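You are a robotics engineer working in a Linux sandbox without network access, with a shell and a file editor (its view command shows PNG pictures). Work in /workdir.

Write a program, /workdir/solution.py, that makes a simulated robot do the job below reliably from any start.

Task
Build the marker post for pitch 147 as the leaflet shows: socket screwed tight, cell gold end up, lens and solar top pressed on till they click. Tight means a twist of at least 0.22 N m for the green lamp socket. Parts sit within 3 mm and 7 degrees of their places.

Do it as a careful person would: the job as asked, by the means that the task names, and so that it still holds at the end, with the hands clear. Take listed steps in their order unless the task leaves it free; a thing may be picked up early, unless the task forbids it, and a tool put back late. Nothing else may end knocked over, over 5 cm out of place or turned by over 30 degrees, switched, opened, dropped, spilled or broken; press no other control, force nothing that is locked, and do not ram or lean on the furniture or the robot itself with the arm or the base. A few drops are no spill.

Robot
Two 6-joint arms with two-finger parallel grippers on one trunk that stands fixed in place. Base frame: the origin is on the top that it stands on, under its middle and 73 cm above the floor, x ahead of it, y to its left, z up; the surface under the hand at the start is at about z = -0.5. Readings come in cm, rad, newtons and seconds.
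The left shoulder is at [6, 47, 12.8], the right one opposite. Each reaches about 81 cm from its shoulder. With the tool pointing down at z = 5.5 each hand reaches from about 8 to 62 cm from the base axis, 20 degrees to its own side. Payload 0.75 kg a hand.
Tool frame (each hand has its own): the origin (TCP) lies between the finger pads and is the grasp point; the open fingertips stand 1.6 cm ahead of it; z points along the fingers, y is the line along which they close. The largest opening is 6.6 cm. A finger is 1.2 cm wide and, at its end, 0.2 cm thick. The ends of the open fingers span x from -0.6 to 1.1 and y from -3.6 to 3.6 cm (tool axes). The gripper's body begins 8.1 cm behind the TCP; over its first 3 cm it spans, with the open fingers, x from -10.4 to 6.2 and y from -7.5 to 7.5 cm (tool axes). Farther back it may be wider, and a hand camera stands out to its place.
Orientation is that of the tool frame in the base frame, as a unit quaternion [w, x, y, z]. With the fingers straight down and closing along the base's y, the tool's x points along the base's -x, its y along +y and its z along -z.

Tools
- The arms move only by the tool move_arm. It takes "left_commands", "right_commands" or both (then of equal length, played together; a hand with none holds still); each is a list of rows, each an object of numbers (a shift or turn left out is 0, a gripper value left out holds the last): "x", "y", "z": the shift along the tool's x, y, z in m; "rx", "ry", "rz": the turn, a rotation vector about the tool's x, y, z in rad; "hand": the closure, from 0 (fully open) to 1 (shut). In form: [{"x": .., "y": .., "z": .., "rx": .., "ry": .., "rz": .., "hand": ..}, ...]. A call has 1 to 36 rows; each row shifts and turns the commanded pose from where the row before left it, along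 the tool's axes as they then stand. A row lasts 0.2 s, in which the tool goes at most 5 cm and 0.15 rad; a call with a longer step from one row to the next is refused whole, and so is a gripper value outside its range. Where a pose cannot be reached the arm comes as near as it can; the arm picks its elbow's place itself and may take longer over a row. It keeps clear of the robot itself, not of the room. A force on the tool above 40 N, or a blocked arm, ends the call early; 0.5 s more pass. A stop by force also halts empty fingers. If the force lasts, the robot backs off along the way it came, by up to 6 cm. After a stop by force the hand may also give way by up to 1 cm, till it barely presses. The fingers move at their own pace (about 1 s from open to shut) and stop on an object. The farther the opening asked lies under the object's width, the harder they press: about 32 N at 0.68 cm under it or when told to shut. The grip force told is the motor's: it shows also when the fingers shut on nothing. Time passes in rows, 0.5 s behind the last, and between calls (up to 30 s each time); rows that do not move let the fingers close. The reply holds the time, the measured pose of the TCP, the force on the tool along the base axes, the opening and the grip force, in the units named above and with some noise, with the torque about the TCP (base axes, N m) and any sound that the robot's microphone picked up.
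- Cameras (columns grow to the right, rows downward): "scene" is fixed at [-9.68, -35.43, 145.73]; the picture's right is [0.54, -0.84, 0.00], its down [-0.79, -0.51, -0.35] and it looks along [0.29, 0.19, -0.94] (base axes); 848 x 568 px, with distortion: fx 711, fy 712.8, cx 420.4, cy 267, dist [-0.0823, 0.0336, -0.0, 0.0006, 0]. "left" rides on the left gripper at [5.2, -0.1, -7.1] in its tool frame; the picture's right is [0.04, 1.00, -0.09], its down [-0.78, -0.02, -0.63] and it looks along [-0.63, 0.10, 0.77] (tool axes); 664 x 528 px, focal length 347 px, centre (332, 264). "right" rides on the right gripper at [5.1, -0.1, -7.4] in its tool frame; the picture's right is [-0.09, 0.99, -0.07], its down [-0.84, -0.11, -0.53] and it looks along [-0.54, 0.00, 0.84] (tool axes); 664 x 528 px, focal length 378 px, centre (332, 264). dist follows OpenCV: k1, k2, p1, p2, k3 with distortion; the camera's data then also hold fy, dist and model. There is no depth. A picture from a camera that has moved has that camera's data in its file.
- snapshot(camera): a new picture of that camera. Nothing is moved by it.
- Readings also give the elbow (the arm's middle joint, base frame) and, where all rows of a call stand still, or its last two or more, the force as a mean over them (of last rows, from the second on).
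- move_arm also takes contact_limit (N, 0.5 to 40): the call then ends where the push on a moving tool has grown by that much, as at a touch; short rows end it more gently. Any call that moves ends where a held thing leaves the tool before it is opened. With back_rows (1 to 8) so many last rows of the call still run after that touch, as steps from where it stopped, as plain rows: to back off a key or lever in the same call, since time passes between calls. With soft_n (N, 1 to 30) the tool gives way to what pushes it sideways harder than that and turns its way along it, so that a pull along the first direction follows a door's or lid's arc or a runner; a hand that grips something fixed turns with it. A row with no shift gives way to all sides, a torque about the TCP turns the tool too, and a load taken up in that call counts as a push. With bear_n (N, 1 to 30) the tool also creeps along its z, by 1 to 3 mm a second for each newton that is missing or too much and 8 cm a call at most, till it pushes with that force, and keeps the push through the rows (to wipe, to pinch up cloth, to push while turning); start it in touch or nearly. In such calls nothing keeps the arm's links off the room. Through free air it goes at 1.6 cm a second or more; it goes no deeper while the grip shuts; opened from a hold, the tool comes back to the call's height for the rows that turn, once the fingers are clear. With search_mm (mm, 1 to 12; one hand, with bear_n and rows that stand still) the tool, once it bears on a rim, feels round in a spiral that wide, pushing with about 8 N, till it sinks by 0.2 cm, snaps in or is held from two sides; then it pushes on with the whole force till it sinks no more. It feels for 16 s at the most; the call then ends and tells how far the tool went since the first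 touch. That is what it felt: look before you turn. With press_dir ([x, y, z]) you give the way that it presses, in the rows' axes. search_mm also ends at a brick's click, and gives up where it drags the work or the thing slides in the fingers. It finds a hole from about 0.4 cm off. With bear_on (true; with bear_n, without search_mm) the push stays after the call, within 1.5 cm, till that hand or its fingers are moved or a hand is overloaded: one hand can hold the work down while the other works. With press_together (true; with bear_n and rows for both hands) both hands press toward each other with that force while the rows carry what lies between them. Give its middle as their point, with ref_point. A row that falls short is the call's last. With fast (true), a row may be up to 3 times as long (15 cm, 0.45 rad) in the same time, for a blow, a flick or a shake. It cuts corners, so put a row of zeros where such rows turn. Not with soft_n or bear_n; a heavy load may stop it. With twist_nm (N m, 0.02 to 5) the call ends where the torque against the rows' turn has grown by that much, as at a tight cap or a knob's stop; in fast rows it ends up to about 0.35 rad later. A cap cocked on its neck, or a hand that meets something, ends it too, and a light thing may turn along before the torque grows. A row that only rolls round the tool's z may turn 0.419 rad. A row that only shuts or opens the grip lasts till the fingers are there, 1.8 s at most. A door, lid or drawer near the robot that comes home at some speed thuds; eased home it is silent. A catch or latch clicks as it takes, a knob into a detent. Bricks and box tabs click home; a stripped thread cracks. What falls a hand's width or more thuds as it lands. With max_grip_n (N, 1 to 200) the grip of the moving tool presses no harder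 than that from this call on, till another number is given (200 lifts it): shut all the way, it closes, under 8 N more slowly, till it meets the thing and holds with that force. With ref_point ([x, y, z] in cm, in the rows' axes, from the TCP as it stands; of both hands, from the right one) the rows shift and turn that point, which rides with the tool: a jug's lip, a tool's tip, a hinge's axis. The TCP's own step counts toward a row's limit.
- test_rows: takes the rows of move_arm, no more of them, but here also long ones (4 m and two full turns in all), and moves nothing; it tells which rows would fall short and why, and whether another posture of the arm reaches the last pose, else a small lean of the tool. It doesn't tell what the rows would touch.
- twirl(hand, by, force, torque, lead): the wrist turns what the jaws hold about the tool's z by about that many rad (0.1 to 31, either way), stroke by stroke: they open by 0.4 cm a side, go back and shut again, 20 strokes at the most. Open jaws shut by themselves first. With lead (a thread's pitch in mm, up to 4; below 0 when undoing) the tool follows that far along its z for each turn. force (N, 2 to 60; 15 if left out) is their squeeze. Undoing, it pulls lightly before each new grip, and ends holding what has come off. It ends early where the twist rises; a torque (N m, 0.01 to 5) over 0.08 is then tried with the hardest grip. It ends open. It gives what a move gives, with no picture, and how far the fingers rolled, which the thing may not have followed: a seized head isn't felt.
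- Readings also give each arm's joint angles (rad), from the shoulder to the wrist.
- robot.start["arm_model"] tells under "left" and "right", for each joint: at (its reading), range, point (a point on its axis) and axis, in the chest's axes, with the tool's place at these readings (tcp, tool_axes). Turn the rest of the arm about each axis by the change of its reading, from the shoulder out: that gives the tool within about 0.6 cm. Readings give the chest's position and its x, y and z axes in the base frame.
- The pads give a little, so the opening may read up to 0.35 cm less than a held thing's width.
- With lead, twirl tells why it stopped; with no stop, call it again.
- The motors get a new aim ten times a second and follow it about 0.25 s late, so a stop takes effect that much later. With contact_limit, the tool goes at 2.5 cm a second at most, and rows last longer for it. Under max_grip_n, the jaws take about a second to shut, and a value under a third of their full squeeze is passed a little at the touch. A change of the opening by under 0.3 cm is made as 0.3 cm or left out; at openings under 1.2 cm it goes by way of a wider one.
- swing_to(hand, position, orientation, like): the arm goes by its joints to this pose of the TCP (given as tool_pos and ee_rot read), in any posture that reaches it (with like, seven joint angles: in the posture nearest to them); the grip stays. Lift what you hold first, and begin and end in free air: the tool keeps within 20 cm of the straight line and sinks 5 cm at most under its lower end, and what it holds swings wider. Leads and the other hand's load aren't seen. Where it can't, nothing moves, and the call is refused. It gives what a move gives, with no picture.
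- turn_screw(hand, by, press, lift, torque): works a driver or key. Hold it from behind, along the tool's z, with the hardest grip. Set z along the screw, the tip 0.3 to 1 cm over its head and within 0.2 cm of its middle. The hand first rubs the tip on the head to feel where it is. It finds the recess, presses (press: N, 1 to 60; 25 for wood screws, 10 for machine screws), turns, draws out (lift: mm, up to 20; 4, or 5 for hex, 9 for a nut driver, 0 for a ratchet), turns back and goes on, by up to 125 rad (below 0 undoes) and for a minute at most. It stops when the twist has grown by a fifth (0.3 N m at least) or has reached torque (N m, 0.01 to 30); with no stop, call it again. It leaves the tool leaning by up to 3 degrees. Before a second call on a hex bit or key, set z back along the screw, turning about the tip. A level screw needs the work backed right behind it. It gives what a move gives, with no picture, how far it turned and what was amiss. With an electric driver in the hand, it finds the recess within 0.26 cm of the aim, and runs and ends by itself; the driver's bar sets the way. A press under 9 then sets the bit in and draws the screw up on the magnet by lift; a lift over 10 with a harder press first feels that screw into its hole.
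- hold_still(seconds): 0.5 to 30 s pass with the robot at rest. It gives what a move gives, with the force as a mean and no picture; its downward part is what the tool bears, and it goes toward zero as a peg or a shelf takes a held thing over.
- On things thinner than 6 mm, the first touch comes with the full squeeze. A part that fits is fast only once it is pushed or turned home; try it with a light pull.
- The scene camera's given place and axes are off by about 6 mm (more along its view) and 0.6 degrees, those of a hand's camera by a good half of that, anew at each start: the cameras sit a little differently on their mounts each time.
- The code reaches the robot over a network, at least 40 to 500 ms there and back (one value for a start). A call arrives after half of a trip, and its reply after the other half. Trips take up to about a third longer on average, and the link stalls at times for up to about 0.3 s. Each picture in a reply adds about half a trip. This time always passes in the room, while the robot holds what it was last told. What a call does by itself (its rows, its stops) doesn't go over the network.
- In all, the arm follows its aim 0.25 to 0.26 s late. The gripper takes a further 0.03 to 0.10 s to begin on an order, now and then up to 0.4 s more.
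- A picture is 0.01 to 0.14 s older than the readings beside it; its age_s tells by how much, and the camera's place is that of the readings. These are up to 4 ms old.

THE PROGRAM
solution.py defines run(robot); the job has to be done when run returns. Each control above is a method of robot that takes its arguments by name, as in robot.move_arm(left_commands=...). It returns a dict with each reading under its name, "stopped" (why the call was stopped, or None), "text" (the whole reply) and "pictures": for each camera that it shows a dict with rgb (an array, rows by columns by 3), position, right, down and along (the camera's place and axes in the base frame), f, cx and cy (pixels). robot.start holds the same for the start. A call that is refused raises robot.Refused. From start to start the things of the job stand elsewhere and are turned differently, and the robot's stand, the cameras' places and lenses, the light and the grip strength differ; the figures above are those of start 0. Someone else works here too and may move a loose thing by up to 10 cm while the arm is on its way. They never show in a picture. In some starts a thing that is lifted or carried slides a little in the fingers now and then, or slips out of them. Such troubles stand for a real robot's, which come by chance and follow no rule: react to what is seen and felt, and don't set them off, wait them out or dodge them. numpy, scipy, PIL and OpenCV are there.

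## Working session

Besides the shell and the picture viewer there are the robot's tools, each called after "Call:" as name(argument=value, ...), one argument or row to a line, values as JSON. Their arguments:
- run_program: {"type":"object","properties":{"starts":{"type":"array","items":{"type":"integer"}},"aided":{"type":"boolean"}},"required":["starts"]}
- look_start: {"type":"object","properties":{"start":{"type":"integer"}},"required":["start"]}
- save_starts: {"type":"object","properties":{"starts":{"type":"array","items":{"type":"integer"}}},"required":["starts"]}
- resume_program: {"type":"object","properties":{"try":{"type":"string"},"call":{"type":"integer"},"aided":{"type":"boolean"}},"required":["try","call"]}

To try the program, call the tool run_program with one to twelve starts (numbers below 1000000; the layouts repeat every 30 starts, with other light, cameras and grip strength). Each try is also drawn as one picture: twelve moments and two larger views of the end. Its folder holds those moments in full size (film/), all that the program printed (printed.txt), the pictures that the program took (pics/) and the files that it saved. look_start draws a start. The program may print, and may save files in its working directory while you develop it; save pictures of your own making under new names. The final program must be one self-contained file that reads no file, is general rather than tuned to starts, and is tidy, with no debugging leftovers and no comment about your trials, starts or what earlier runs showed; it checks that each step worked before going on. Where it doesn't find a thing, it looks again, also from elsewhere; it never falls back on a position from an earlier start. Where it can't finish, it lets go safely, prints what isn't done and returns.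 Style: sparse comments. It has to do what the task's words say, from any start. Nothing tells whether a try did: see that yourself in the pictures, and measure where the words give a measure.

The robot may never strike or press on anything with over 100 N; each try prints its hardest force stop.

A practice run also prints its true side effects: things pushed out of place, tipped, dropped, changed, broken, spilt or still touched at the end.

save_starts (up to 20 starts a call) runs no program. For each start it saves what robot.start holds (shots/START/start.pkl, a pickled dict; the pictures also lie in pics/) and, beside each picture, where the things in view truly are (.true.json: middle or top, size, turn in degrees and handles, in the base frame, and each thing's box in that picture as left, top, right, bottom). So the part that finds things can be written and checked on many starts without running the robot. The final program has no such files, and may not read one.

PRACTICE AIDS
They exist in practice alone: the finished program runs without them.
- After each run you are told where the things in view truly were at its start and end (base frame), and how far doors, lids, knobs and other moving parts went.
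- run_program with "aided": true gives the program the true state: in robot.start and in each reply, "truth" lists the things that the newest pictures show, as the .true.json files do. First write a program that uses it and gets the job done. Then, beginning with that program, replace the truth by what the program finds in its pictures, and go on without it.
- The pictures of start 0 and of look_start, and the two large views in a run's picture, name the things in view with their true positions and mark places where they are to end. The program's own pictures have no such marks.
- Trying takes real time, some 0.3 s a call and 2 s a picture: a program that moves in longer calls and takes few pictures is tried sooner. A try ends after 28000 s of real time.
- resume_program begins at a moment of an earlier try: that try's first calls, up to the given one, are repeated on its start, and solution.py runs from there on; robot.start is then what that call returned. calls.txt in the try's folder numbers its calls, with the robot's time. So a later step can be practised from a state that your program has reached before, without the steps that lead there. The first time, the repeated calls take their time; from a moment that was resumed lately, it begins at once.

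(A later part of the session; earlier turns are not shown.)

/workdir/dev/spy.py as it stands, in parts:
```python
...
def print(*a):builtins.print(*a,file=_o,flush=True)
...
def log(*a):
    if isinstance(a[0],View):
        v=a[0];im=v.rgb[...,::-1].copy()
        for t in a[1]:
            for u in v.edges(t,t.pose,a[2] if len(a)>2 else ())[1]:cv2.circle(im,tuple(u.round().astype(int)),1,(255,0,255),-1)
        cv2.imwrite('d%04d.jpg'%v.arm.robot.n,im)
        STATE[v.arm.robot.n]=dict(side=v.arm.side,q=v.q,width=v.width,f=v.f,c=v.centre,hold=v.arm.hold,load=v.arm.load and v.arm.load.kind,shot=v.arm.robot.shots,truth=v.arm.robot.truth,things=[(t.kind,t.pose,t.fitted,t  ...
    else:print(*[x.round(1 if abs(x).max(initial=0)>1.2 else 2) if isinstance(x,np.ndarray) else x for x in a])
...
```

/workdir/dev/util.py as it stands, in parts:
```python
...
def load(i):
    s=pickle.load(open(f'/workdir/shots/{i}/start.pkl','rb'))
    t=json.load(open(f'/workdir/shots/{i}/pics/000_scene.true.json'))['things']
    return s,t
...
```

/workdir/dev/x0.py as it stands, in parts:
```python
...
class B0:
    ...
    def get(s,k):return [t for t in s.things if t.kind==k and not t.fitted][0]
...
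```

```bash
cd /workdir && awk '/^lens/{f=1} f' runs/021_start7/out.txt | cut -c1-200 | head -150
```

```text
lens 1081 [ 27.7 -27.    2.4] 0 onward 1.0 right
 grasp 1.0 right -40
  look 1084 [ 1.5  0.5 -0. ] 0.44
  look 1087 [-2.  -1.1  0. ] 0.64
  grip 1094 4.4 4.51 [1.  1.3 0.3]
  study 1097 [-1.05 -0.04 -0.03 -0.08 -0.43  0.07] 0.44 0.32 4.4
  study 1102 [-0.01 -0.02  0.03 -0.02  0.18  0.01] 0.47 0.47 4.4
  post 1102 [0.52 0.71 0.21] 0.8 0.37
  study 1106 [ 0.07 -0.07 -0.09 -0.03 -0.18  0.02] 0.44 0.44 4.4
  post 1106 [-0.87 -0.55  0.37] -1.1 0.34
   lower 1109 -0.6 [-1.02 -0.66  0.78 -0.15  0.03  0.07] [0.4 0.9 1.4]
  study 1111 [ 0.01 -0.05 -0.07 -0.04 -0.04  0.03] 0.47 0.44 4.4
   thread [-1.  -0.7 -5.2 -0.1 -0.   0.1]
   lower 1112 -0.6 [ 0.  -0.2  1.2  0.  -0.1 -0. ] [-2.7 -3.3 -1. ]
   lower 1113 -0.7 [ 0.  -0.2  1.3  0.1 -0.   0. ] [-2.2 -3.7  0.3]
  seated 1118 [-0.41 -0.69  1.06] 0.2 0.52
 press right 0.650934149601134 160.00000000000003
  post 1122 [0.05 0.25 0.52] -0.6 0.38
   push 1129 0.0 [0.6 1.4 0.6] [2.7 4.2 4.7] 4.1
   push 1130 2.0 [0.08 0.21 0.43] [2.7 4.  6.9] 4.1
   push 1131 4.0 [0.08 0.11 0.43] [1.8 2.4 6.3] 4.1
   push 1132 6.0 [-0.32 -1.05 -0.06] [-0.1  1.3  3.8] 4.13
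   push 1133 8.0 [-0.22 -1.02 -0.07] [0.7 0.5 4.2] 4.13
   push 1134 10.0 [-0.7 -1.4 -0.1] [-1.3 -0.3  4. ] 4.13
   push 1135 12.0 [-0.6 -1.5 -0.4] [-1.5 -3.7  2.6] 4.13
   push 1136 14.0 [ 0.46 -0.81 -0.65] [-1.6 -5.2  4.1] 4.13
   push 1137 16.0 [ 0.46 -0.71 -0.65] [-1.5 -2.8  6.2] 4.13
   push 1138 18.0 [ 0.57 -0.59 -0.77] [ 0.5 -2.5  8.2] 4.13
   push 1139 20.0 [ 0.66 -0.64 -0.93] [-2.2 -4.2  9.5] 4.13
   push 1140 22.0 [ 0.56 -0.54 -0.94] [ 1.2 -3.1  9.7] 4.13
   push 1141 24.0 [ 0.42 -0.8  -1.11] [-0.6 -4.  13.2] 4.13
   push 1142 26.0 [ 0.33 -0.8  -1.11] [ 0.6 -2.7 15.4] 4.13
   push 1143 28.0 [-0.  -1.1 -1.4] [-0.5 -3.7 14. ] 4.13
   push 1144 30.0 [ 0.2 -1.  -1.3] [ 0.6 -3.2 18.1] 4.13
   push 1145 32.0 [-0.  -1.1 -1.5] [-1.1 -3.5 16.5] 4.13
   push 1146 34.0 [-0.1 -1.  -1.5] [ 0.2 -3.9 18. ] 4.13
   push 1147 36.0 [ 0.3 -0.6 -1.7] [-0.3 -5.4 18.1] 4.13
   push 1148 38.0 [ 0.4 -0.4 -1.6] [ 2.2 -2.8 21.8] 4.16
   push 1149 40.0 [ 0.5 -0.3 -1.7] [ 0.  -5.2 20.8] 4.16
   push 1150 42.0 [ 0.7 -0.1 -1.7] [ 2.3 -2.3 25.3] 4.16
   push 1151 44.0 [ 0.5 -0.  -1.7] [ 1.3 -2.6 23.9] 4.16
   push 1152 46.0 [-0.2 -1.  -1.9] [-0.4 -5.5 22.9] 4.16
   push 1153 48.0 [-0.2 -0.8 -1.9] [ 1.7 -0.9 28.8] 4.16
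   push 1154 50.0 [ 0.1 -0.6 -1.9] [ 0.6 -3.2 27.1] 4.16
   push 1155 52.0 [-0.6 -1.4 -2.1] [-0.5 -5.4 28.4] 4.16
   push 1156 54.0 [-0.6 -1.4 -2.1] [ 1.2 -4.3 29.8] 4.16
   push 1157 56.0 [-0.4 -1.  -2.1] [ 2.8 -1.3 32.2] 4.16
   push 1158 58.0 [-0.7 -1.4 -2.2] [ 0.9 -5.5 30.7] 4.16
   push 1159 60.0 [-0.7 -1.5 -2.2] [ 1.2 -4.2 31.7] 4.16
   push 1160 62.0 [-1.1 -2.4 -2.5] [ 1.2 -5.8 30.8] 4.16
   push 1161 64.0 [-1.2 -2.6 -2.6] [ 0.6 -5.9 31.1] 4.16
   push 1162 66.0 [-0.1 -3.3 -2.6] [ 0.2 -4.9 36.6] 4.16
Trying again: the lens did not click.
  post 1186 [ 0.45  0.19 -0.82] 0.4 0.47
  on post lens 0.45 0.1 0.9
 press right 0.650934149601134 160.00000000000003
  post 1190 [ 0.16 -0.13  0.49] 0.1 0.36
   push 1196 0.0 [1.2 0.8 1.7] [1.8 2.5 3.1] 4.1
   push 1197 2.0 [1.2 0.6 1.2] [2.2 4.5 7. ] 4.1
   push 1198 4.0 [0.95 0.36 1.06] [2.6 3.7 8.7] 4.1
   push 1199 6.0 [0.07 0.26 1.07] [3.3 5.4 8.4] 4.1
   push 1200 8.0 [-0.35  0.29  0.94] [3.9 4.9 8.4] 4.1
   push 1201 10.0 [-0.81 -0.08  1.04] [ 2.7  5.5 10.7] 4.1
   push 1202 12.0 [-1.4 -0.1  0.8] [1.3 1.4 8.6] 4.1
   push 1203 14.0 [-1.5 -0.2  0.6] [1.8 2.3 9. ] 4.1
   push 1204 16.0 [-1.6 -0.2  0.6] [ 2.   3.1 11. ] 4.1
   push 1205 18.0 [-1.6 -0.2  0.6] [1.8 1.5 9.7] 4.13
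   push 1206 20.0 [-1.6 -0.2  0.6] [ 1.7  2.6 10.3] 4.13
   push 1207 22.0 [-1.4 -0.2  0.4] [ 1.7  1.9 12.3] 4.13
   >> 1208 move_arm heard: snap
   push 1208 24.0 [ 0.44  0.25 -0.16] [ 1.8  2.5 12.5] 4.1
  post 1212 [-0.54 -0.13 -0.07] 0.1 0.43
  clicked [-0.1 -0.1 -0. ] 0.53
top 1216 [20.2 -6.2  0.9] 0 onward 1.0 right
 grasp 1.0 right -40
  look 1220 [-0.2   0.19  0.26] 0.56
  look 1223 [ 0.14 -0.45  0.2 ] 0.53
  grip 1230 5.08 5.15 [1.1 1.8 0.7]
  study 1233 [-0.37 -0.18  0.38  0.04 -0.93 -0.03] 0.57 0.56 5.08
  study 1238 [ 1.4  0.1 -1.2 -0.   0.4  0. ] 0.55 0.44 5.08
  post 1238 [-0.29 -0.6  -0.02] 0.3 0.43
  study 1242 [ 0.1   0.   -0.12 -0.    0.12  0.  ] 0.53 0.45 5.08
  post 1242 [ 0.04 -0.06 -0.27] -0.4 0.41
   lower 1248 -0.5 [ 0.4 -0.   1.7  0.1 -0.3  0.1] [2.  1.5 4.3]
  study 1250 [-0.14  0.01  0.2  -0.03 -0.07  0.02] 0.55 0.54 5.08
   thread [ 0.6  0.1 -3.5  0.2 -0.3  0.1]
   lower 1251 -0.4 [ 0.2  0.1  1.8  0.1 -0.2  0.1] [-1.5 -1.7 -1.5]
  seated 1256 [-0.21 -0.22  0.72] 0.7 0.59
 press right 0.650934149601134 160.00000000000003
  post 1260 [-0.3  0.5  1.2] -0.1 0.54
   push 1270 0.0 [1.4 1.2 1.5] [2.1 3.5 2.8] 1.51
   push 1271 2.0 [ 1.2  0.9 -0.5] [3.2 4.3 5.2] 1.51
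   push 1272 4.0 [ 0.41 -0.01 -0.61] [2.  1.4 3.3] 1.51
   push 1273 6.0 [ 0.21 -0.34 -0.59] [4.1 4.8 4. ] 1.51
   push 1274 8.0 [ 0.08 -0.21 -0.71] [3.9 3.1 4.2] 1.51
   push 1275 10.0 [-0.05 -0.31 -0.81] [3.1 1.8 4.1] 1.51
   push 1276 12.0 [-0.15 -0.31 -0.81] [3.3 4.  7.2] 1.51
   push 1277 14.0 [-0.15 -0.41 -0.91] [2.1 1.3 5.6] 1.51
   push 1278 16.0 [-0.15 -0.41 -0.91] [ 1.2 -0.1  5.9] 1.51
   push 1279 18.0 [-0.18 -0.35 -0.99] [3.3 2.9 6.1] 1.51
   push 1280 20.0 [-0.18 -0.35 -1.1 ] [1.8 0.8 7.2] 1.51
   push 1281 22.0 [-0.08 -0.28 -1.08] [2.9 2.9 9. ] 1.51
   push 1282 24.0 [-0.08 -0.28 -1.08] [ 4.1  4.7 11.6] 1.51
   push 1283 26.0 [-0.  -0.3 -1.3] [ 3.3  1.6 13.9] 1.51
   push 1284 28.0 [-0.3 -0.3 -1.5] [ 3.   1.9 12.1] 1.51
   push 1285 30.0 [-0.4 -0.5 -1.5] [ 3.3  4.  18.3] 1.51
   >> 1286 move_arm heard: snap
   push 1286 32.0 [ 0.2 -0.1 -2.1] [ 5.9  4.2 16.7] 1.51
  post 1290 [-0.66 -0.31 -0.37] 0.4 0.51
  clicked [-0.02 -0.02 -0.  ] 0.76
The marker post is built.
END calls 1296 shots 162 cpu 83 wall 2287
```

```bash
cd /workdir && for r in runs/021_*; do echo == $r; grep -B1 -A1 "heard" $r/out.txt | grep -E "push|heard" | cut -c1-160; done
```

```text
== runs/021_start0
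   push 1039 30.0 [-0.36  0.02  0.26] [ 1.3  2.8 19.8] 4.09
   >> 1040 move_arm heard: snap
   push 1040 32.0 [-0.46 -0.24 -0.15] [ 5.3  7.8 18.1] 4.06
   push 1107 22.0 [-0.8 -1.2 -1.6] [ 1.5 -0.4 11.6] 1.54
   >> 1108 move_arm heard: snap
   push 1108 24.0 [-0.1 -0.5 -1.9] [ 2.5  0.9 11.7] 1.54
== runs/021_start1
   push 1110 30.0 [-0.    0.64  0.58] [-1.6  2.4 16.4] 4.51
   >> 1111 move_arm heard: snap
   push 1111 32.0 [-0.   -0.35 -0.02] [-0.9  0.  16.3] 4.48
   push 1181 22.0 [-0.63  1.09 -0.66] [ 0.6 -1.9 11.8] 1.44
   >> 1182 move_arm heard: snap
   push 1182 24.0 [-0.2  0.4 -1.3] [ 1.6 -3.  12.5] 1.44
== runs/021_start10
   push 1094 24.0 [-0.33  1.09  0.03] [-1.1  0.6 12.6] 4.2
   >> 1095 move_arm heard: snap
   push 1095 26.0 [-0.61  0.11 -0.57] [-0.6 -1.  14.3] 4.2
   push 1176 34.0 [-0.6   0.   -1.03] [-1.9  0.3 19.1] 1.46
   >> 1177 move_arm heard: snap
   push 1177 36.0 [-1.1  0.  -1.8] [-2.4  1.1 19.5] 1.46
== runs/021_start11
   push 1123 28.0 [ 0.14 -0.01 -0.89] [-1.  -1.2 18.6] 4.76
   >> 1124 move_arm heard: snap
   push 1124 30.0 [-0.4  1.3 -0.9] [ 1.1 -0.6 19.8] 4.74
   push 1194 34.0 [-0.9  -0.17 -0.8 ] [ 0.1  1.3 18.4] 1.48
   >> 1195 move_arm heard: snap
   push 1195 36.0 [-0.2  0.1 -1.2] [ 3.6  4.4 18.8] 1.46
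== runs/021_start2
   push 1247 32.0 [-0.3  1.   1.4] [-1.4  0.8 19.2] 4.24
   >> 1248 move_arm heard: snap
   push 1248 34.0 [0.18 0.42 0.54] [-2.5  1.6 19.2] 4.24
   push 1314 18.0 [-0.53  0.66 -0.61] [-1.   0.4 10.7] 1.49
   >> 1315 move_arm heard: snap
   push 1315 20.0 [-0.2  0.2 -1.5] [-0.2 -2.3 10.2] 1.49
== runs/021_start24
   push 1079 32.0 [-0.   -0.8   0.33] [ 0.5  0.6 18.8] 4.61
   >> 1080 move_arm heard: snap
   push 1080 34.0 [ 0.53  0.57 -0.17] [ 0.8  1.6 17.8] 4.61
   push 1213 34.0 [-0.15  0.36 -0.66] [-0.4  0.9 19. ] 1.47
   >> 1214 move_arm heard: snap
   push 1214 36.0 [-0.2  0.3 -1.5] [-2.3  3.1 17.5] 1.47
== runs/021_start27
   push 975 28.0 [-0.1  -0.25  0.55] [ 0.8  0.8 17.3] 4.09
   >> 976 move_arm heard: snap
   push 976 30.0 [ 0.79  0.73 -0.41] [ 1.9  1.5 16.5] 4.09
   push 1048 32.0 [ 0.27 -0.48 -0.73] [ 6.3  8.1 18.9] 1.53
   >> 1049 move_arm heard: snap
   push 1049 34.0 [ 0.6  0.1 -1.5] [ 4.   4.9 17.5] 1.53
== runs/021_start3
   push 1221 30.0 [-0.61 -0.13  0.32] [-0.7 -0.1 15.4] 4.2
   >> 1222 move_arm heard: snap
   push 1222 32.0 [ 0.   1.3 -0.2] [ 1.6  5.4 16.7] 4.2
   push 1292 32.0 [-0.62 -0.22 -0.68] [-3.5 -3.8 23.3] 1.47
   >> 1293 move_arm heard: snap
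   push 1293 34.0 [-1.1 -0.8 -1.4] [-4.4 -6.9 17.8] 1.47
== runs/021_start7
   push 1207 22.0 [-1.4 -0.2  0.4] [ 1.7  1.9 12.3] 4.13
   >> 1208 move_arm heard: snap
   push 1208 24.0 [ 0.44  0.25 -0.16] [ 1.8  2.5 12.5] 4.1
   push 1285 30.0 [-0.4 -0.5 -1.5] [ 3.3  4.  18.3] 1.51
   >> 1286 move_arm heard: snap
   push 1286 32.0 [ 0.2 -0.1 -2.1] [ 5.9  4.2 16.7] 1.51
== runs/021_start8
   push 1036 16.0 [-0.76 -0.91  0.6 ] [ 2.4  3.3 11. ] 4.41
   >> 1037 move_arm heard: snap
   push 1037 18.0 [-0.77 -0.95  0.08] [1.9 2.  8.3] 4.41
   push 1102 30.0 [-0.7 -0.8 -1.4] [-3.1 -1.7 15.6] 1.53
   >> 1103 move_arm heard: snap
   push 1103 32.0 [-0.6 -0.3 -2. ] [-2.2 -1.9 14.9] 1.53
```

```bash
cd /workdir && for r in runs/01[0-5]*; do echo == $r; grep -n -E "push|press|heard|slid" $r/out.txt | cut -c1-140 | head -24; done 2>/dev/null | head -120; cat dev/crop.py dev/calls.py; cat dev/lib.py
```

```text
== runs/010_start0
13:   push 41 [ 0.2 -0.1 -4.8  0.  -0.  -0.2] [ 0.7 -1.3  0.4] [ 0.02 -0.04  0.  ]
14: inhand push 43 [ 0.26 -0.1  -0.66  0.05 -2.05  0.23] 0.69 w 5.08
36:   push 90 [-0.1  0.  -4.6 -0.3  0.  -0.1] [0.5 1.6 1.4] [-0.09  0.03  0.05]
37: inhand push 92 [ 0.77  0.02 -0.65  0.95 -3.64  0.69] 0.56 w 4.58
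58:   push 139 [-0.5 -0.2 -4.2  0.3 -0.2 -0.1] [1.6 0.4 1.3] [-0.08  0.    0.04]
59: inhand push 141 [-0.24 -0.04  1.65  0.08  1.86  0.08] 0.62 w 4.3
80:   push 205 [ 0.1  0.4 -5.  -0.2  0.  -0.3] [ 2.5 -4.7  1.1] [ 0.11 -0.03 -0.04]
81: inhand push 207 [-0.03  0.1   0.59 -0.41  1.56 -0.37] 0.6 w 4.3
101:   push 255 [-0.  -0.2 -5.7  0.   0.2 -0.1] [ 2.7 -3.9  1.6] [ 0.07  0.02 -0.02]
102: inhand push 257 [-0.09 -0.16  0.75  0.85  1.8   0.71] 0.58 w 4.3
== runs/010_start2
13:   push 53 [ 0.4  0.4 -1.7 -0.2 -0.3  0.1] [-2.6  5.5  8.8] [ 0.2   0.18 -0.13]
14:   push 54 [-0.4 -0.  -5.9 -0.1 -0.1  0.4] [ 1.3 -3.1  0.5] [ 0.02  0.09 -0.02]
15: inhand push 56 [ 0.29  0.03 -0.56 -0.28 -2.75 -0.26] 0.62 w 5.31
37:   push 118 [-0.2  0.4 -4.8  0.3  0.  -0.2] [0.4 2.3 1.9] [-0.09  0.04  0.07]
38: inhand push 120 [ 1.16  0.26 -1.23  0.01 -5.25 -0.34] 0.57 w 4.83
60:   push 178 [ 0.8 -0.2 -1.6 -0.5 -0.5  0.3] [0.8 1.2 1. ] [-0.09  0.03  0.04]
61:   push 179 [ 0.3  0.5 -4.8 -0.1 -0.2 -0. ] [3.1 4.5 1.2] [-0.07 -0.02  0.07]
62: inhand push 181 [-0.   -0.09  0.2   0.29  0.66  0.25] 0.58 w 4.56
83:   push 224 [-0.2 -0.1 -7.3  0.   0.1 -0.1] [2.5 2.7 0.9] [-0.1   0.06  0.07]
84: inhand push 226 [ 0.2  -0.12  0.46  0.67  2.02  0.79] 0.55 w 4.56
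104:   push 269 [-0.   1.2 -1.5  0.1  0.7 -0.1] [2.4 0.6 5.3] [-0.15  0.1   0.07]
105:   push 270 [ 0.7 -0.2 -4.5 -0.1  0.5 -0.3] [4.1 3.1 0.9] [-0.03  0.06  0.02]
106: inhand push 272 [ 0.08  0.07  0.55 -0.19  2.34 -0.06] 0.59 w 4.56
125:   push 328 [ 0.5 -0.3 -4.1  0.2  0.4 -0.2] [ 1.1 -2.3  1.4] [ 0.07  0.01 -0.08]
126: inhand push 330 [ 0.48 -0.05 -0.66  0.09 -2.68 -0.  ] 0.57 w 4.83
144:   push 372 [-0.6  0.  -0.9  0.4  0.2  0. ] [0.9 0.8 1.5] [ 0.08  0.06 -0.07]
145:   push 373 [-0.   0.1 -1.7  0.4  0.2  0.1] [ 0.  -0.7  1.3] [ 0.06  0.08 -0.05]
146:   push 374 [ 0.3  0.1 -2.7  0.4  0.2  0.1] [ 1.7 -2.2  1.3] [ 0.08  0.03 -0.02]
147:   push 375 [ 0.3  0.1 -2.8  0.4  0.3 -0.1] [ 0.4 -0.9 -0.1] [ 0.07 -0.06  0.02]
148:   push 376 [ 0.3 -0.  -2.7  0.3  0.2 -0.1] [-0.3 -0.1  0.1] [ 0.   -0.08  0.02]
149:   push 377 [ 0.1 -0.1 -2.5  0.4  0.3 -0.3] [-0.4 -1.2  0.1] [-0.01 -0.07 -0.01]
150:   push 378 [ 0.  -0.  -2.4  0.4  0.3 -0.1] [-0.3 -1.3  0.2] [-0.01  0.   -0.07]
151:   push 379 [-0.   0.  -2.7  0.5  0.2 -0. ] [-1.8  1.8 -1. ] [0.02 0.02 0.01]
152: inhand push 381 [ 0.    0.12  0.3  -0.53  0.86 -0.45] 0.6 w 4.56
== runs/010_start5
13:   push 53 [-0.2 -0.3 -0.9 -0.3  0.6  0.3] [0.3 0.3 1.9] [-0.07  0.02  0.02]
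14:   push 54 [ 0.5  0.2 -3.4 -0.2  0.3  0.1] [1.3 1.3 0.9] [-0.07  0.06  0.07]
15:   push 55 [-0.   0.  -5.2 -0.2  0.3  0.2] [-1.8 -1.5 -0.7] [-0.02 -0.06 -0.01]
16: inhand push 57 [-0.1  -0.1   0.25  0.1   0.81  0.23] 0.62 w 5.61
39:   push 115 [-0.4 -0.1 -1.9 -0.1  0.5  0.1] [0.5 0.7 1.5] [-0.1   0.04  0.05]
40:   push 116 [ 0.4 -0.  -3.6  0.   0.3  0. ] [1.1 1.  0.8] [-0.06  0.04  0.04]
41: inhand push 118 [ 1.09  0.15 -1.23  0.63 -4.83  0.3 ] 0.63 w 5.1
43:   push 124 [ 0.4  0.3 -4.6 -0.   0.1  0.2] [2.2 2.1 0.3] [-0.08  0.03  0.04]
44: inhand push 126 [ 0.21  0.09 -0.31  0.36 -0.76  0.13] 0.65 w 5.1
66:   push 185 [-0.6 -0.4 -3.3 -0.1  0.4  0.2] [ 1.2 -0.6  0.1] [ 0.1   0.06 -0.05]
67:   push 186 [ 0.2 -0.1 -3.7 -0.1  0.1  0.1] [ 2.5 -3.6  1.8] [ 0.03  0.02 -0.07]
68: inhand push 188 [-0.1   0.22  0.47 -0.43  1.06 -0.57] 0.52 w 4.8
90:   push 252 [ 0.4  0.2 -5.9 -0.   0.1  0.2] [ 2.1 -3.8  0.3] [ 0.06  0.01 -0.04]
91: inhand push 254 [ 0.07  0.11  0.16 -0.5   0.55 -0.43] 0.58 w 4.8
111:   push 292 [-0.2 -0.4 -5.2  0.2 -0.1  0.2] [1.5 1.3 0. ] [-0.07  0.03  0.05]
112: inhand push 294 [-0.15  0.01  0.75  0.26  1.85  0.21] 0.54 w 4.8
131:   push 344 [-0.6  0.5 -4.6  0.3  0.2  0.1] [ 1.8 -2.6  0. ] [ 0.11  0.01 -0.04]
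132: inhand push 346 [ 0.03  0.03  0.08 -0.08 -0.08 -0.08] 0.57 w 5.1
150:   push 393 [-0.   0.5 -3.3  0.1 -0.2  0.1] [1.2 1.3 0.7] [-0.07  0.08  0.04]
151:   push 394 [-0.4 -0.4 -5.1  0.2  0.1  0. ] [3.1 2.3 0.5] [-0.02  0.02  0.02]
152: inhand push 396 [-0.04 -0.03  0.65  0.33  1.75  0.25] 0.55 w 4.8
169:   push 459 [-0.3  0.1 -6.6 -0.1 -0.   0.3] [ 0.9 -1.7  0.6] [0.11 0.03 0.03]
170: inhand push 461 [-0.31  0.27  1.16 -0.37  0.3  -0.14] 0.55 w 5.61
== runs/011_start5
11:   push 49 [-0.5 -1.1 -0.4  0.   0.   0.1] [ 1.6 -1.3  0.1] [-0.1  -0.03  0.03]
12:   push 50 [-0.1 -1.2 -4.2 -0.1 -0.2  0.2] [ 3.  -5.3  1.6] [ 0.03  0.06 -0.02]
13:   push 51 [-0.7 -1.1 -6.4 -0.1  0.2 -0.1] [ 2.7 -3.4  4.5] [0.22 0.01 0.01]
14:   push 52 [-0.8 -1.  -6.4 -0.1  0.2 -0.1] [-0.4  0.6 -0.5] [ 0.01 -0.06 -0.01]
15:   push 53 [-0.8 -1.  -6.5  0.1  0.5  0.1] [ 2.4 -2.7  5.3] [ 0.18  0.   -0.03]
16:   push 54 [-1.  -1.  -6.7 -0.1  0.6  0.2] [-0.1  0.8  3.6] [-0.01 -0.11  0.01]
17:   push 55 [-0.9 -0.8 -6.6  0.1  0.8  0.2] [ 4.7 -4.7  7.5] [ 0.14 -0.06 -0.02]
== runs/012_start5
== runs/013_start5
== runs/014_start5
12:   push 1.1 38 [-0.3  0.5 11.1  0.1  0.1 -0.1] [2.5 5.2 4.3] [-0.07  0.01  0.02]
13:   push 0.7 39 [ 0.2  0.2  6.1  0.1 -0.  -0.1] [2.8 4.9 2.9] [ 0.01 -0.01  0.04]
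14:   push 0.3 40 [ 0.2 -0.1  0.9  0.1 -0.   0.1] [3.1 3.3 2.1] [-0.06  0.02  0.02]
15:   push -0.1 41 [-0.1 -0.2 -1.6  0.1  0.3  0. ] [1.9 1.1 4.4] [-0.13  0.06  0.02]
30:   push 3.4 77 [-0.3  0.  33.   0.1 -0.1  0. ] [2.7 3.3 1.4] [-0.09  0.04 -0.03]
31:   push 3.0 78 [ 0.1 -0.3 29.1  0.1 -0.  -0.1] [2.7 4.9 1.3] [-0.03  0.04 -0.02]
32:   push 2.6 79 [-0.4 -0.7 22.   0.1 -0.1  0.1] [2.4 4.3 1.8] [-0.1   0.06 -0.01]
33:   push 2.2 80 [ 1.  -0.4 20.9  0.1 -0.   0.1] [2.9 3.9 2. ] [-0.07  0.04  0.  ]
34:   push 1.8 81 [-0.  -0.5 19.4  0.1  0.3  0.2] [-0.7  1.1  2. ] [-0.1   0.03 -0.03]
35:   push 1.4 82 [-0.2 -0.5 14.3  0.1  0.3  0.2] [1.1 1.7 1.8] [-0.08  0.08 -0.04]
36:   push 1.0 83 [ 0.4 -0.4  7.5  0.1 -0.2  0.3] [1.6 3.  0. ] [-0.08  0.04 -0.02]
37:   push 0.6 84 [ 0.3 -0.5  6.8  0.1 -0.2  0.3] [0.9 2.1 1.4] [-0.11  0.03 -0.02]
38:   push 0.2 85 [-0.2 -0.1  2.   0.2 -0.   0.3] [1.2 2.  1. ] [-0.09  0.03 -0.04]
39:   push -0.2 86 [-0.3 -0.2  0.6  0.1  0.2  0.4] [0.5 2.9 5.4] [-0.12  0.11  0.  ]
54:   push 4.7 123 [ 0.6 -0.7 43.7  0.1  0.   0.3] [2.  4.1 0.9] [-0.08  0.09 -0.05]
55:   push 4.3 124 [-0.3  1.4 42.4  0.1  0.   0.3] [2.6 4.3 1.9] [-0.07  0.05  0.  ]
56:   push 3.9 125 [-1.5  0.3 38.7  0.1  0.  -0.1] [0.2 0.3 1.7] [-0.03  0.09  0.  ]
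57:   push 3.5 126 [-1.4 -0.5 35.8 -0.2 -0.1 -0.1] [0.8 0.6 1.3] [-0.03  0.08 -0.02]
58:   push 3.1 127 [-0.5 -0.7 32.4 -0.2 -0.1 -0.1] [ 0.  -0.6  1.3] [-0.07  0.1  -0.02]
59:   push 2.7 128 [-0.   0.6 27.5  0.1  0.1 -0.1] [0.4 1.  1.3] [-0.04  0.07  0.02]
60:   push 2.3 129 [ 0.5 -0.2 23.9 -0.2 -0.   0. ] [1.  0.6 2. ] [-0.06  0.07 -0.02]
61:   push 1.9 130 [ 0.6 -0.  19.7 -0.  -0.  -0.1] [0.9 0.8 1.3] [-0.09  0.04  0.  ]
62:   push 1.5 131 [ 0.5  0.6 14.7  0.1  0.1  0.1] [1.6 2.5 1.2] [-0.08  0.07 -0.01]
63:   push 1.1 132 [ 0.8 -0.  12.5 -0.1 -0.   0.2] [0.1 1.3 2. ] [-0.12  0.07  0.01]
== runs/015_start5
12:   push 1.1 33 [ 0.3  0.  11.6 -0.1  0.1 -0.1] [2.9 4.  3.7] [-0.07  0.01 -0.01]
13:   push 0.7 34 [-0.3  0.4  5.2 -0.1  0.1 -0. ] [1.5 1.5 0.8] [-0.01  0.    0.04]
14:   push 0.3 35 [-0.2  0.6  1.9  0.2 -0.   0. ] [2.  3.  2.2] [-0.01  0.06  0.01]
15:   push -0.1 36 [-0.6  0.4 -0.5  0.   0.  -0. ] [3.  4.9 2.5] [ 0.   -0.03 -0.03]
16:   push -0.5 37 [-0.6  0.6 -1.9  0.2  0.7 -0.1] [2.8 4.6 3.9] [-0.06  0.07  0.  ]
31:   push 3.4 74 [-0.3  0.5 33.5  0.1  0.2  0. ] [2.  4.  2.8] [-0.04  0.05 -0.03]
32:   push 3.0 75 [-0.7  0.3 33.3  0.   0.8  0. ] [3.3 3.5 7.3] [-0.02  0.02 -0.02]
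33:   push 2.6 76 [-1.   0.1 33.   0.   1.4  0. ] [2.2 2.5 9.7] [ 0.03 -0.03 -0.02]
34:   push 2.2 77 [-0.6  0.1 32.9  0.1  1.7  0. ] [0.6 0.4 9.5] [ 0.24 -0.16 -0.01]
35:   push 1.8 78 [-0.9  0.2 32.4  0.   2.3  0. ] [ 2.1  1.8 12.5] [ 0.07 -0.06 -0.04]
36:   push 1.4 79 [ 0.1  0.5 32.   0.1  2.6  0.1] [-0.2  0.1 11.3] [ 0.25 -0.15  0.01]
37:   push 1.0 80 [-0.3  0.7 31.3  0.1  3.  -0.2] [-0.7 -0.8 13.3] [ 0.21 -0.17  0.01]
38:   push 0.6 81 [-0.1  0.1 26.3 -0.1  3.  -0. ] [ 0.7  1.3 15.8] [-0.09  0.03 -0.02]
39:   push 0.2 82 [-0.9 -0.2 25.4 -0.3  3.4 -0.5] [-0.4  1.1 17.3] [-0.06  0.07 -0.01]
40:   push -0.2 83 [ 0.4  0.2  3.3  0.2  1.  -0.3] [3.8 3.8 3.9] [ 0.01  0.04 -0.01]
55:   push 4.7 119 [ 0.6 -0.1 46.1  0.2 -0.   0.1] [2.4 3.7 1.9] [-0.07  0.05  0.03]
56:   push 4.3 120 [ 0.5  0.2 43.   0.1 -0.   0.1] [2.4 4.8 1.3] [-0.06  0.04  0.  ]
57:   push 3.9 121 [ 0.8  0.5 37.6  0.4 -0.3  0.2] [1.5 3.9 1.5] [-0.09  0.01 -0.01]
58:   push 3.5 122 [ 0.3 -0.  35.1  0.3 -0.3  0.1] [2.7 2.4 1.7] [-0.12  0.06 -0.02]
59:   push 3.1 123 [ 0.6  0.5 28.7  0.5 -0.2  0.2] [1.4 3.4 0.8] [-0.09  0.09 -0.01]
60:   push 2.7 124 [-0.8  0.7 26.2  0.4 -0.2  0.2] [2.5 4.8 1.3] [-0.11 -0.02  0.  ]
61:   push 2.3 125 [-1.1 -0.3 22.   0.2 -0.1  0.3] [0.8 1.8 1.1] [-0.04  0.04  0.  ]
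62:   push 1.9 126 [-1.1 -1.2 19.7 -0.1 -0.2  0.3] [0.2 1.2 1.4] [-0.05  0.04 -0.02]
63:   push 1.5 127 [-1.2 -0.3 15.2  0.2 -0.1  0.2] [1.6 1.7 1.3] [-0.05  0.05 -0.03]
import sys,cv2
from dev.mont import mont
run=sys.argv[1];full=sys.argv[2]=='f'
ims=[cv2.imread(f'/workdir/runs/{run}/d{int(n):04d}.jpg') for n in sys.argv[2+full:]]
mont(ims,'/tmp/m.png',3 if len(ims)!=4 else 2,.7) if full else mont([i[10:370,150:510] for i in ims],'/tmp/m.png',3,1.4)
from dev.lib import *
run=sys.argv[1];L=pickle.load(open(f'runs/{run}/log.pkl','rb'));S,arms,view=load_run(run)
for n in range(int(sys.argv[2]),int(sys.argv[3])+1):
    name,a,r=L[n]
    if name!='move_arm':continue
    side='left' if 'left_commands' in a else 'right';arm=arms[side];arm.read(r)
    print(n,side[0],len(a[side+'_commands']),apply(arm.tool,PINCH),arm.q,arm.width,arm.force.round(),(r['stopped'] or '')[:60])
import glob,pickle,sys,os,time,json
def source(pattern='[a-z]_*.py'):return ''.join(open(f).read() for f in sorted(glob.glob('/workdir/src/'+pattern)))
for _f in sorted(glob.glob('/workdir/src/[a-z]_*.py')):exec(compile(open(_f).read(),_f,'exec'))
from dev.mont import mont
np.set_printoptions(precision=2,suppress=True,linewidth=200)
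NAME={'black post plinth':'plinth','yellow reflector band':'band','green number block':'green','blue number block':'blue','red number block':'red','white tent block':'tent','grey cover plate':'cover','purple lamp cell':'cell','white light ring':'ring','green lamp socket':'socket','clear lamp lens':'lens','black solar top':'top','marker post foot':'foot'}
class Fake:
    def __init__(s,start):s.start=start
def start_of(i):
    return pickle.load(open(f'/workdir/shots/{i}/start.pkl','rb')),json.load(open(f'/workdir/shots/{i}/pics/000_scene.true.json'))['things']
SURVEYS=['016_start18']+['017_start%d'%i for i in (0,1,4,7,8,11,16,17,22,23,27,29)]
def load_survey(run):
    s,sc,D=pickle.load(open(f'/workdir/runs/{run}/survey.pkl','rb'));arms={h:Arm(Fake(s),h) for h in('left','right')};views=[];T={}
    for h,q,rgb,f,c,tr in D:
        a=arms[h];a.q=q;a.errors[2]=.5;views.append(View(a,dict(rgb=rgb,f=f,cx=c[0]+.5,cy=c[1]+.5)))
        for x in tr:T[x['name'],round(x['centre'][0]),round(x['centre'][1])]=x
    return list(arms.values()),views,list(T.values())
def calibrated(run):
    arms,views,T=load_survey(run);E,m=pickle.load(open(f'/workdir/runs/{run}/cal.pkl','rb'))
    for a,(e,M) in zip(arms,E):a.errors,a.mount=e,M
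    for v in views:v.mask_fingers()
    return arms,views,T,Matches(*m)
def log(*a):pass
def load_run(run):
    S=pickle.load(open(f'/workdir/runs/{run}/state.pkl','rb'));arms={h:Arm(Fake(S['start']),h) for h in('left','right')}
    for a,(e,M) in zip(arms.values(),S['arms']):a.errors,a.mount=e,M
    files=sorted([f for f in glob.glob(f'/workdir/runs/{run}/pics/*.png') if '/000_' not in f],key=lambda f:int(os.path.basename(f).split('_')[0]))
    def view(n):
        s=S['state'][n];a=arms[s['side']];a.q,a.width=s['q'],s['width']
        v=View(a,dict(rgb=cv2.imread(files[s['shot']-1])[...,::-1].copy(),f=s['f'],cx=s['c'][0]+.5,cy=s['c'][1]+.5))
        v.things=[]
        for k,p,f,shown in s['things']:
            t=Thing(k,p.copy(),S['scale']);t.fitted=f;t.shown=shown;v.things.append(t)
        v.truth=s['truth'];v.s=s;v.get=lambda k:[t for t in v.things if t.kind==k][0]
        return v
    return S,arms,view
def overlay(v,things,others=(),box=None,z=3):
    im=cv2.resize(v.rgb[...,::-1],None,fx=z,fy=z,interpolation=cv2.INTER_CUBIC)
    for t in things:
        for u in v.edges(t,t.pose,others)[1]:cv2.circle(im,tuple(((u+.5)*z-.5).round().astype(int)),1+(z>2),(255,0,255),-1)
    if box is not None:
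        c,r=box;c=(np.array(c)*z).astype(int);r=int(r*z);im=cv2.copyMakeBorder(im,r,r,r,r,cv2.BORDER_CONSTANT)[c[1]:c[1]+2*r,c[0]:c[0]+2*r]
    return im
```

```bash
cd /workdir && python3 dev/crop.py 021_start7 1118 1122 1186 1190 1212 1260 && python3 dev/calls.py 021_start7 1123 1136; python3 dev/calls.py 021_start7 1160 1170
```

```text
1123 r 3 [ 33.34 -12.    30.92] [ 1.04  0.22  1.02 -0.27  1.68  1.  ] 4.1 [-2. -3. -3.] 
1124 r 3 [ 33.38 -11.99  28.15] [ 1.04  0.19  1.15 -0.27  1.59  1.03] 4.1 [3. 6. 3.] 
1125 r 1 [ 33.4  -11.97  27.98] [ 1.04  0.19  1.16 -0.27  1.58  1.03] 4.1 [3. 4. 3.] 
1126 r 1 [ 33.37 -11.78  28.25] [ 1.04  0.19  1.15 -0.27  1.58  1.03] 4.1 [-0. -2. -2.] 
1127 r 1 [ 33.3  -11.89  27.83] [ 1.04  0.19  1.16 -0.27  1.58  1.03] 4.1 [1. 3. 1.] 
1128 r 1 [ 33.3  -11.83  27.87] [ 1.04  0.19  1.16 -0.27  1.58  1.03] 4.1 [-1. -1. -2.] 
1129 r 1 [ 33.4  -11.65  27.5 ] [ 1.04  0.19  1.18 -0.27  1.55  1.03] 4.1 [3. 4. 5.] 
1130 r 1 [ 33.35 -11.76  27.48] [ 1.04  0.18  1.19 -0.27  1.55  1.03] 4.1 [3. 4. 7.] 
1131 r 1 [ 33.35 -11.77  27.48] [ 1.04  0.18  1.19 -0.27  1.55  1.03] 4.1 [2. 2. 6.] 
1132 r 1 [ 33.3  -11.89  27.43] [ 1.04  0.18  1.19 -0.26  1.55  1.03] 4.13 [-0.  1.  4.] 
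1133 r 1 [ 33.31 -11.89  27.43] [ 1.04  0.18  1.19 -0.26  1.55  1.03] 4.13 [1. 0. 4.] 
1134 r 1 [ 33.27 -11.92  27.42] [ 1.04  0.18  1.18 -0.26  1.56  1.03] 4.13 [-1. -0.  4.] 
1135 r 1 [ 33.28 -11.93  27.4 ] [ 1.04  0.18  1.18 -0.26  1.56  1.03] 4.13 [-2. -4.  3.] 
1136 r 1 [ 33.38 -11.87  27.37] [ 1.04  0.19  1.18 -0.26  1.56  1.03] 4.13 [-2. -5.  4.] 
1160 r 1 [ 33.23 -12.02  27.19] [ 1.04  0.2   1.16 -0.26  1.59  1.02] 4.16 [ 1. -6. 31.] 
1161 r 1 [ 33.22 -12.04  27.18] [ 1.04  0.2   1.16 -0.26  1.59  1.02] 4.16 [ 1. -6. 31.] 
1162 r 1 [ 33.33 -12.11  27.18] [ 1.03  0.2   1.16 -0.25  1.59  1.01] 4.16 [ 0. -5. 37.] 
1163 r 5 [ 33.49 -11.62  30.92] [ 1.04  0.23  1.   -0.27  1.69  0.99] 4.1 [-2. -5. -4.] 
1164 r 3 [ 33.49 -11.66  30.95] [ 1.04  0.23  0.99 -0.27  1.69  0.99] 6.59 [-3. -5. -3.] 
1166 l 3 [21.35 46.11 35.26] [ 0.01 -0.75  1.75 -0.    1.85  0.46] 6.43 [ 1. -0.  1.] 
1168 r 3 [ 33.49 -11.66  30.95] [ 1.04  0.23  0.99 -0.27  1.69  0.99] 6.59 [-2. -4. -4.] 
1169 r 36 [ 36.52 -27.56  31.47] [0.06 0.17 1.48 1.14 1.92 0.2 ] 6.59 [0. 1. 2.] 
1170 r 6 [ 37.34 -29.82  32.89] [-0.03  0.17  1.53  1.27  1.96  0.16] 6.59 [2. 1. 0.] 
```

View /tmp/m.png

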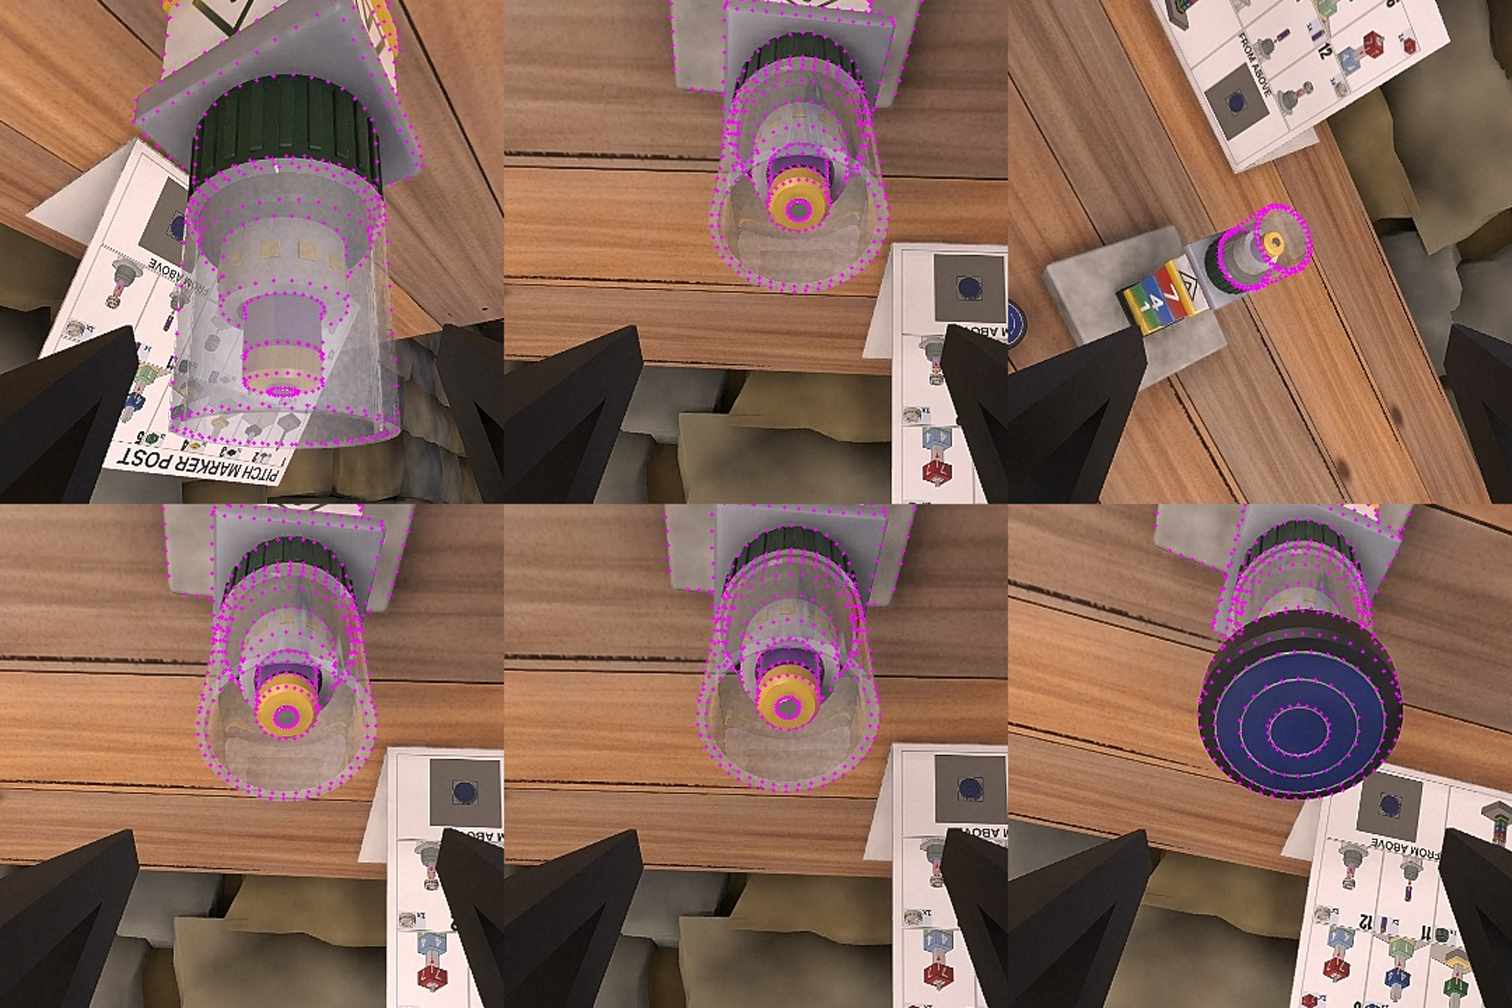

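```bash
cd /workdir && cat > dev/footline.py <<'E'
import pickle,sys,numpy as np,glob
for run in sorted(glob.glob('/workdir/runs/'+sys.argv[1]+'*')):
    L=pickle.load(open(run+'/log.pkl','rb'));last=None;out=[]
    for n,(k,a,r) in enumerate(L):
        if k!='snapshot':continue
        for t in r.get('truth') or []:
            if t['name']=='marker post foot':
                c=np.array(t['centre']+[t.get('turn',t.get('turn_deg',0)) or 0])
                if last is not None and (abs(c-last[1])>[.08,.08,.08,.6]).any():out.append(f"{last[0]}-{n}:{(c-last[1]).round(2)}")
                last=n,c
    print(run[-12:],*out)
print(t)
E
python3 dev/footline.py 021
```

```text
s/021_start0
s/021_start1
/021_start10 617-652:[-0.1  0.   0.   0. ] 652-686:[0.  0.1 0.  0. ] 758-794:[0.  0.1 0.  0. ] 870-881:[-0.1  0.   0.   0. ] 1133-1142:[0.1 0.  0.  0. ]
/021_start11 170-173:[0.  0.  0.1 0. ] 266-281:[ 0.   0.  -0.1  0. ] 424-438:[-0.1 -0.2  0.   0. ]
s/021_start2 456-466:[ 0.  -0.1  0.   0. ]
/021_start24 1158-1169:[-0.1  0.   0.   0. ]
/021_start27
s/021_start3 790-820:[ 0.  -0.1  0.   0. ] 820-847:[0.  0.1 0.  0. ] 847-875:[ 0.  -0.1  0.   0. ] 959-985:[0.  0.1 0.  0. ] 985-1015:[ 0.1 -0.1  0.   0. ] 1096-1104:[0.  0.1 0.  0. ] 1200-1226:[ 0.  -0.1  0.   0. ] 1272-1297:[0.  0.1 0.  0. ]
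s/021_start7
s/021_start8
{'name': 'leaflet', 'centre': [66.2, 11.1, 13.4], 'size': [43.7, 20.0, 27.6], 'yaw': -98.0, 'tilt': 0, 'foot_top_z': [-0.4, 27.2]}
```

```bash
cd /workdir && ls runs/021_start7 | grep -v '^d[0-9]'; python3 - <<'E'
import pickle
L=pickle.load(open('/workdir/runs/021_start7/log.pkl','rb'))
prev=None
for n,(k,a,r) in enumerate(L):
    for t in r.get('truth') or []:
        if t['name']=='marker post foot' and t!=prev:print(n,k,t);prev=t
n=max(i for i,(k,a,r) in enumerate(L) if k=='snapshot')
for t in L[n][2]['truth']:print(t)
E
```

```text
calls.txt
film
film.png
log.pkl
out.txt
pics
printed.txt
solution.py
state.pkl
0 start {'name': 'marker post foot', 'centre': [33.5, -10.4, 10.8], 'size': [15.0, 15.0, 21.3], 'yaw': -96.0, 'tilt': 5, 'foot_top_z': [-0.4, 22.0]}
1 move_arm {'name': 'marker post foot', 'centre': [33.4, -11.2, 10.2], 'size': [15.0, 15.0, 21.3], 'yaw': -96.0, 'tilt': 0, 'foot_top_z': [-0.4, 20.9]}
{'name': 'black post plinth', 'centre': [33.4, -11.2, 3.7], 'size': [5.2, 5.2, 1.7], 'yaw': -6.0, 'tilt': 0, 'foot_top_z': [2.8, 4.5]}
{'name': 'yellow reflector band', 'centre': [33.4, -11.3, 5.1], 'size': [4.8, 4.8, 1.1], 'yaw': 174.0, 'tilt': 0, 'foot_top_z': [4.5, 5.7]}
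{'name': 'green number block', 'centre': [33.4, -11.2, 7.1], 'size': [4.5, 4.5, 3.0], 'yaw': 84.0, 'tilt': 0, 'foot_top_z': [5.6, 8.6]}
{'name': 'blue number block', 'centre': [33.4, -11.3, 10.1], 'size': [4.5, 4.5, 3.0], 'yaw': -96.0, 'tilt': 0, 'foot_top_z': [8.6, 11.6]}
{'name': 'red number block', 'centre': [33.4, -11.2, 13.1], 'size': [4.5, 4.5, 3.0], 'yaw': 84.0, 'tilt': 0, 'foot_top_z': [11.6, 14.6]}
{'name': 'yellow reflector band', 'centre': [33.4, -11.2, 15.2], 'size': [4.8, 4.8, 1.1], 'yaw': 174.0, 'tilt': 0, 'foot_top_z': [14.6, 15.7]}
{'name': 'white tent block', 'centre': [33.4, -11.2, 17.2], 'size': [4.5, 4.5, 3.0], 'yaw': -97.0, 'tilt': 0, 'foot_top_z': [15.7, 18.7]}
{'name': 'grey cover plate', 'centre': [33.4, -11.2, 19.2], 'size': [5.2, 5.2, 0.9], 'yaw': 83.0, 'tilt': 0, 'foot_top_z': [18.7, 19.7]}
{'name': 'purple lamp cell', 'centre': [33.4, -11.2, 23.5], 'size': [1.7, 1.7, 4.6], 'yaw': 84.0, 'tilt': 0, 'foot_top_z': [21.1, 25.8]}
{'name': 'white light ring', 'centre': [33.5, -11.2, 23.2], 'size': [2.8, 2.8, 1.5], 'yaw': 122.0, 'tilt': 0, 'foot_top_z': [22.5, 24.0]}
{'name': 'green lamp socket', 'centre': [33.4, -11.2, 21.1], 'size': [4.5, 4.5, 2.8], 'yaw': 37.0, 'tilt': 0, 'foot_top_z': [19.7, 22.5]}
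{'name': 'clear lamp lens', 'centre': [33.4, -11.2, 24.1], 'size': [4.5, 4.5, 4.8], 'yaw': 101.0, 'tilt': 0, 'foot_top_z': [21.7, 26.5]}
{'name': 'black solar top', 'centre': [33.4, -11.2, 26.8], 'size': [5.2, 5.2, 1.7], 'yaw': -51.0, 'tilt': 0, 'foot_top_z': [25.9, 27.6]}
{'name': 'marker post foot', 'centre': [33.4, -11.2, 10.2], 'size': [15.0, 15.0, 21.3], 'yaw': -96.0, 'tilt': 0, 'foot_top_z': [-0.4, 20.9]}
```

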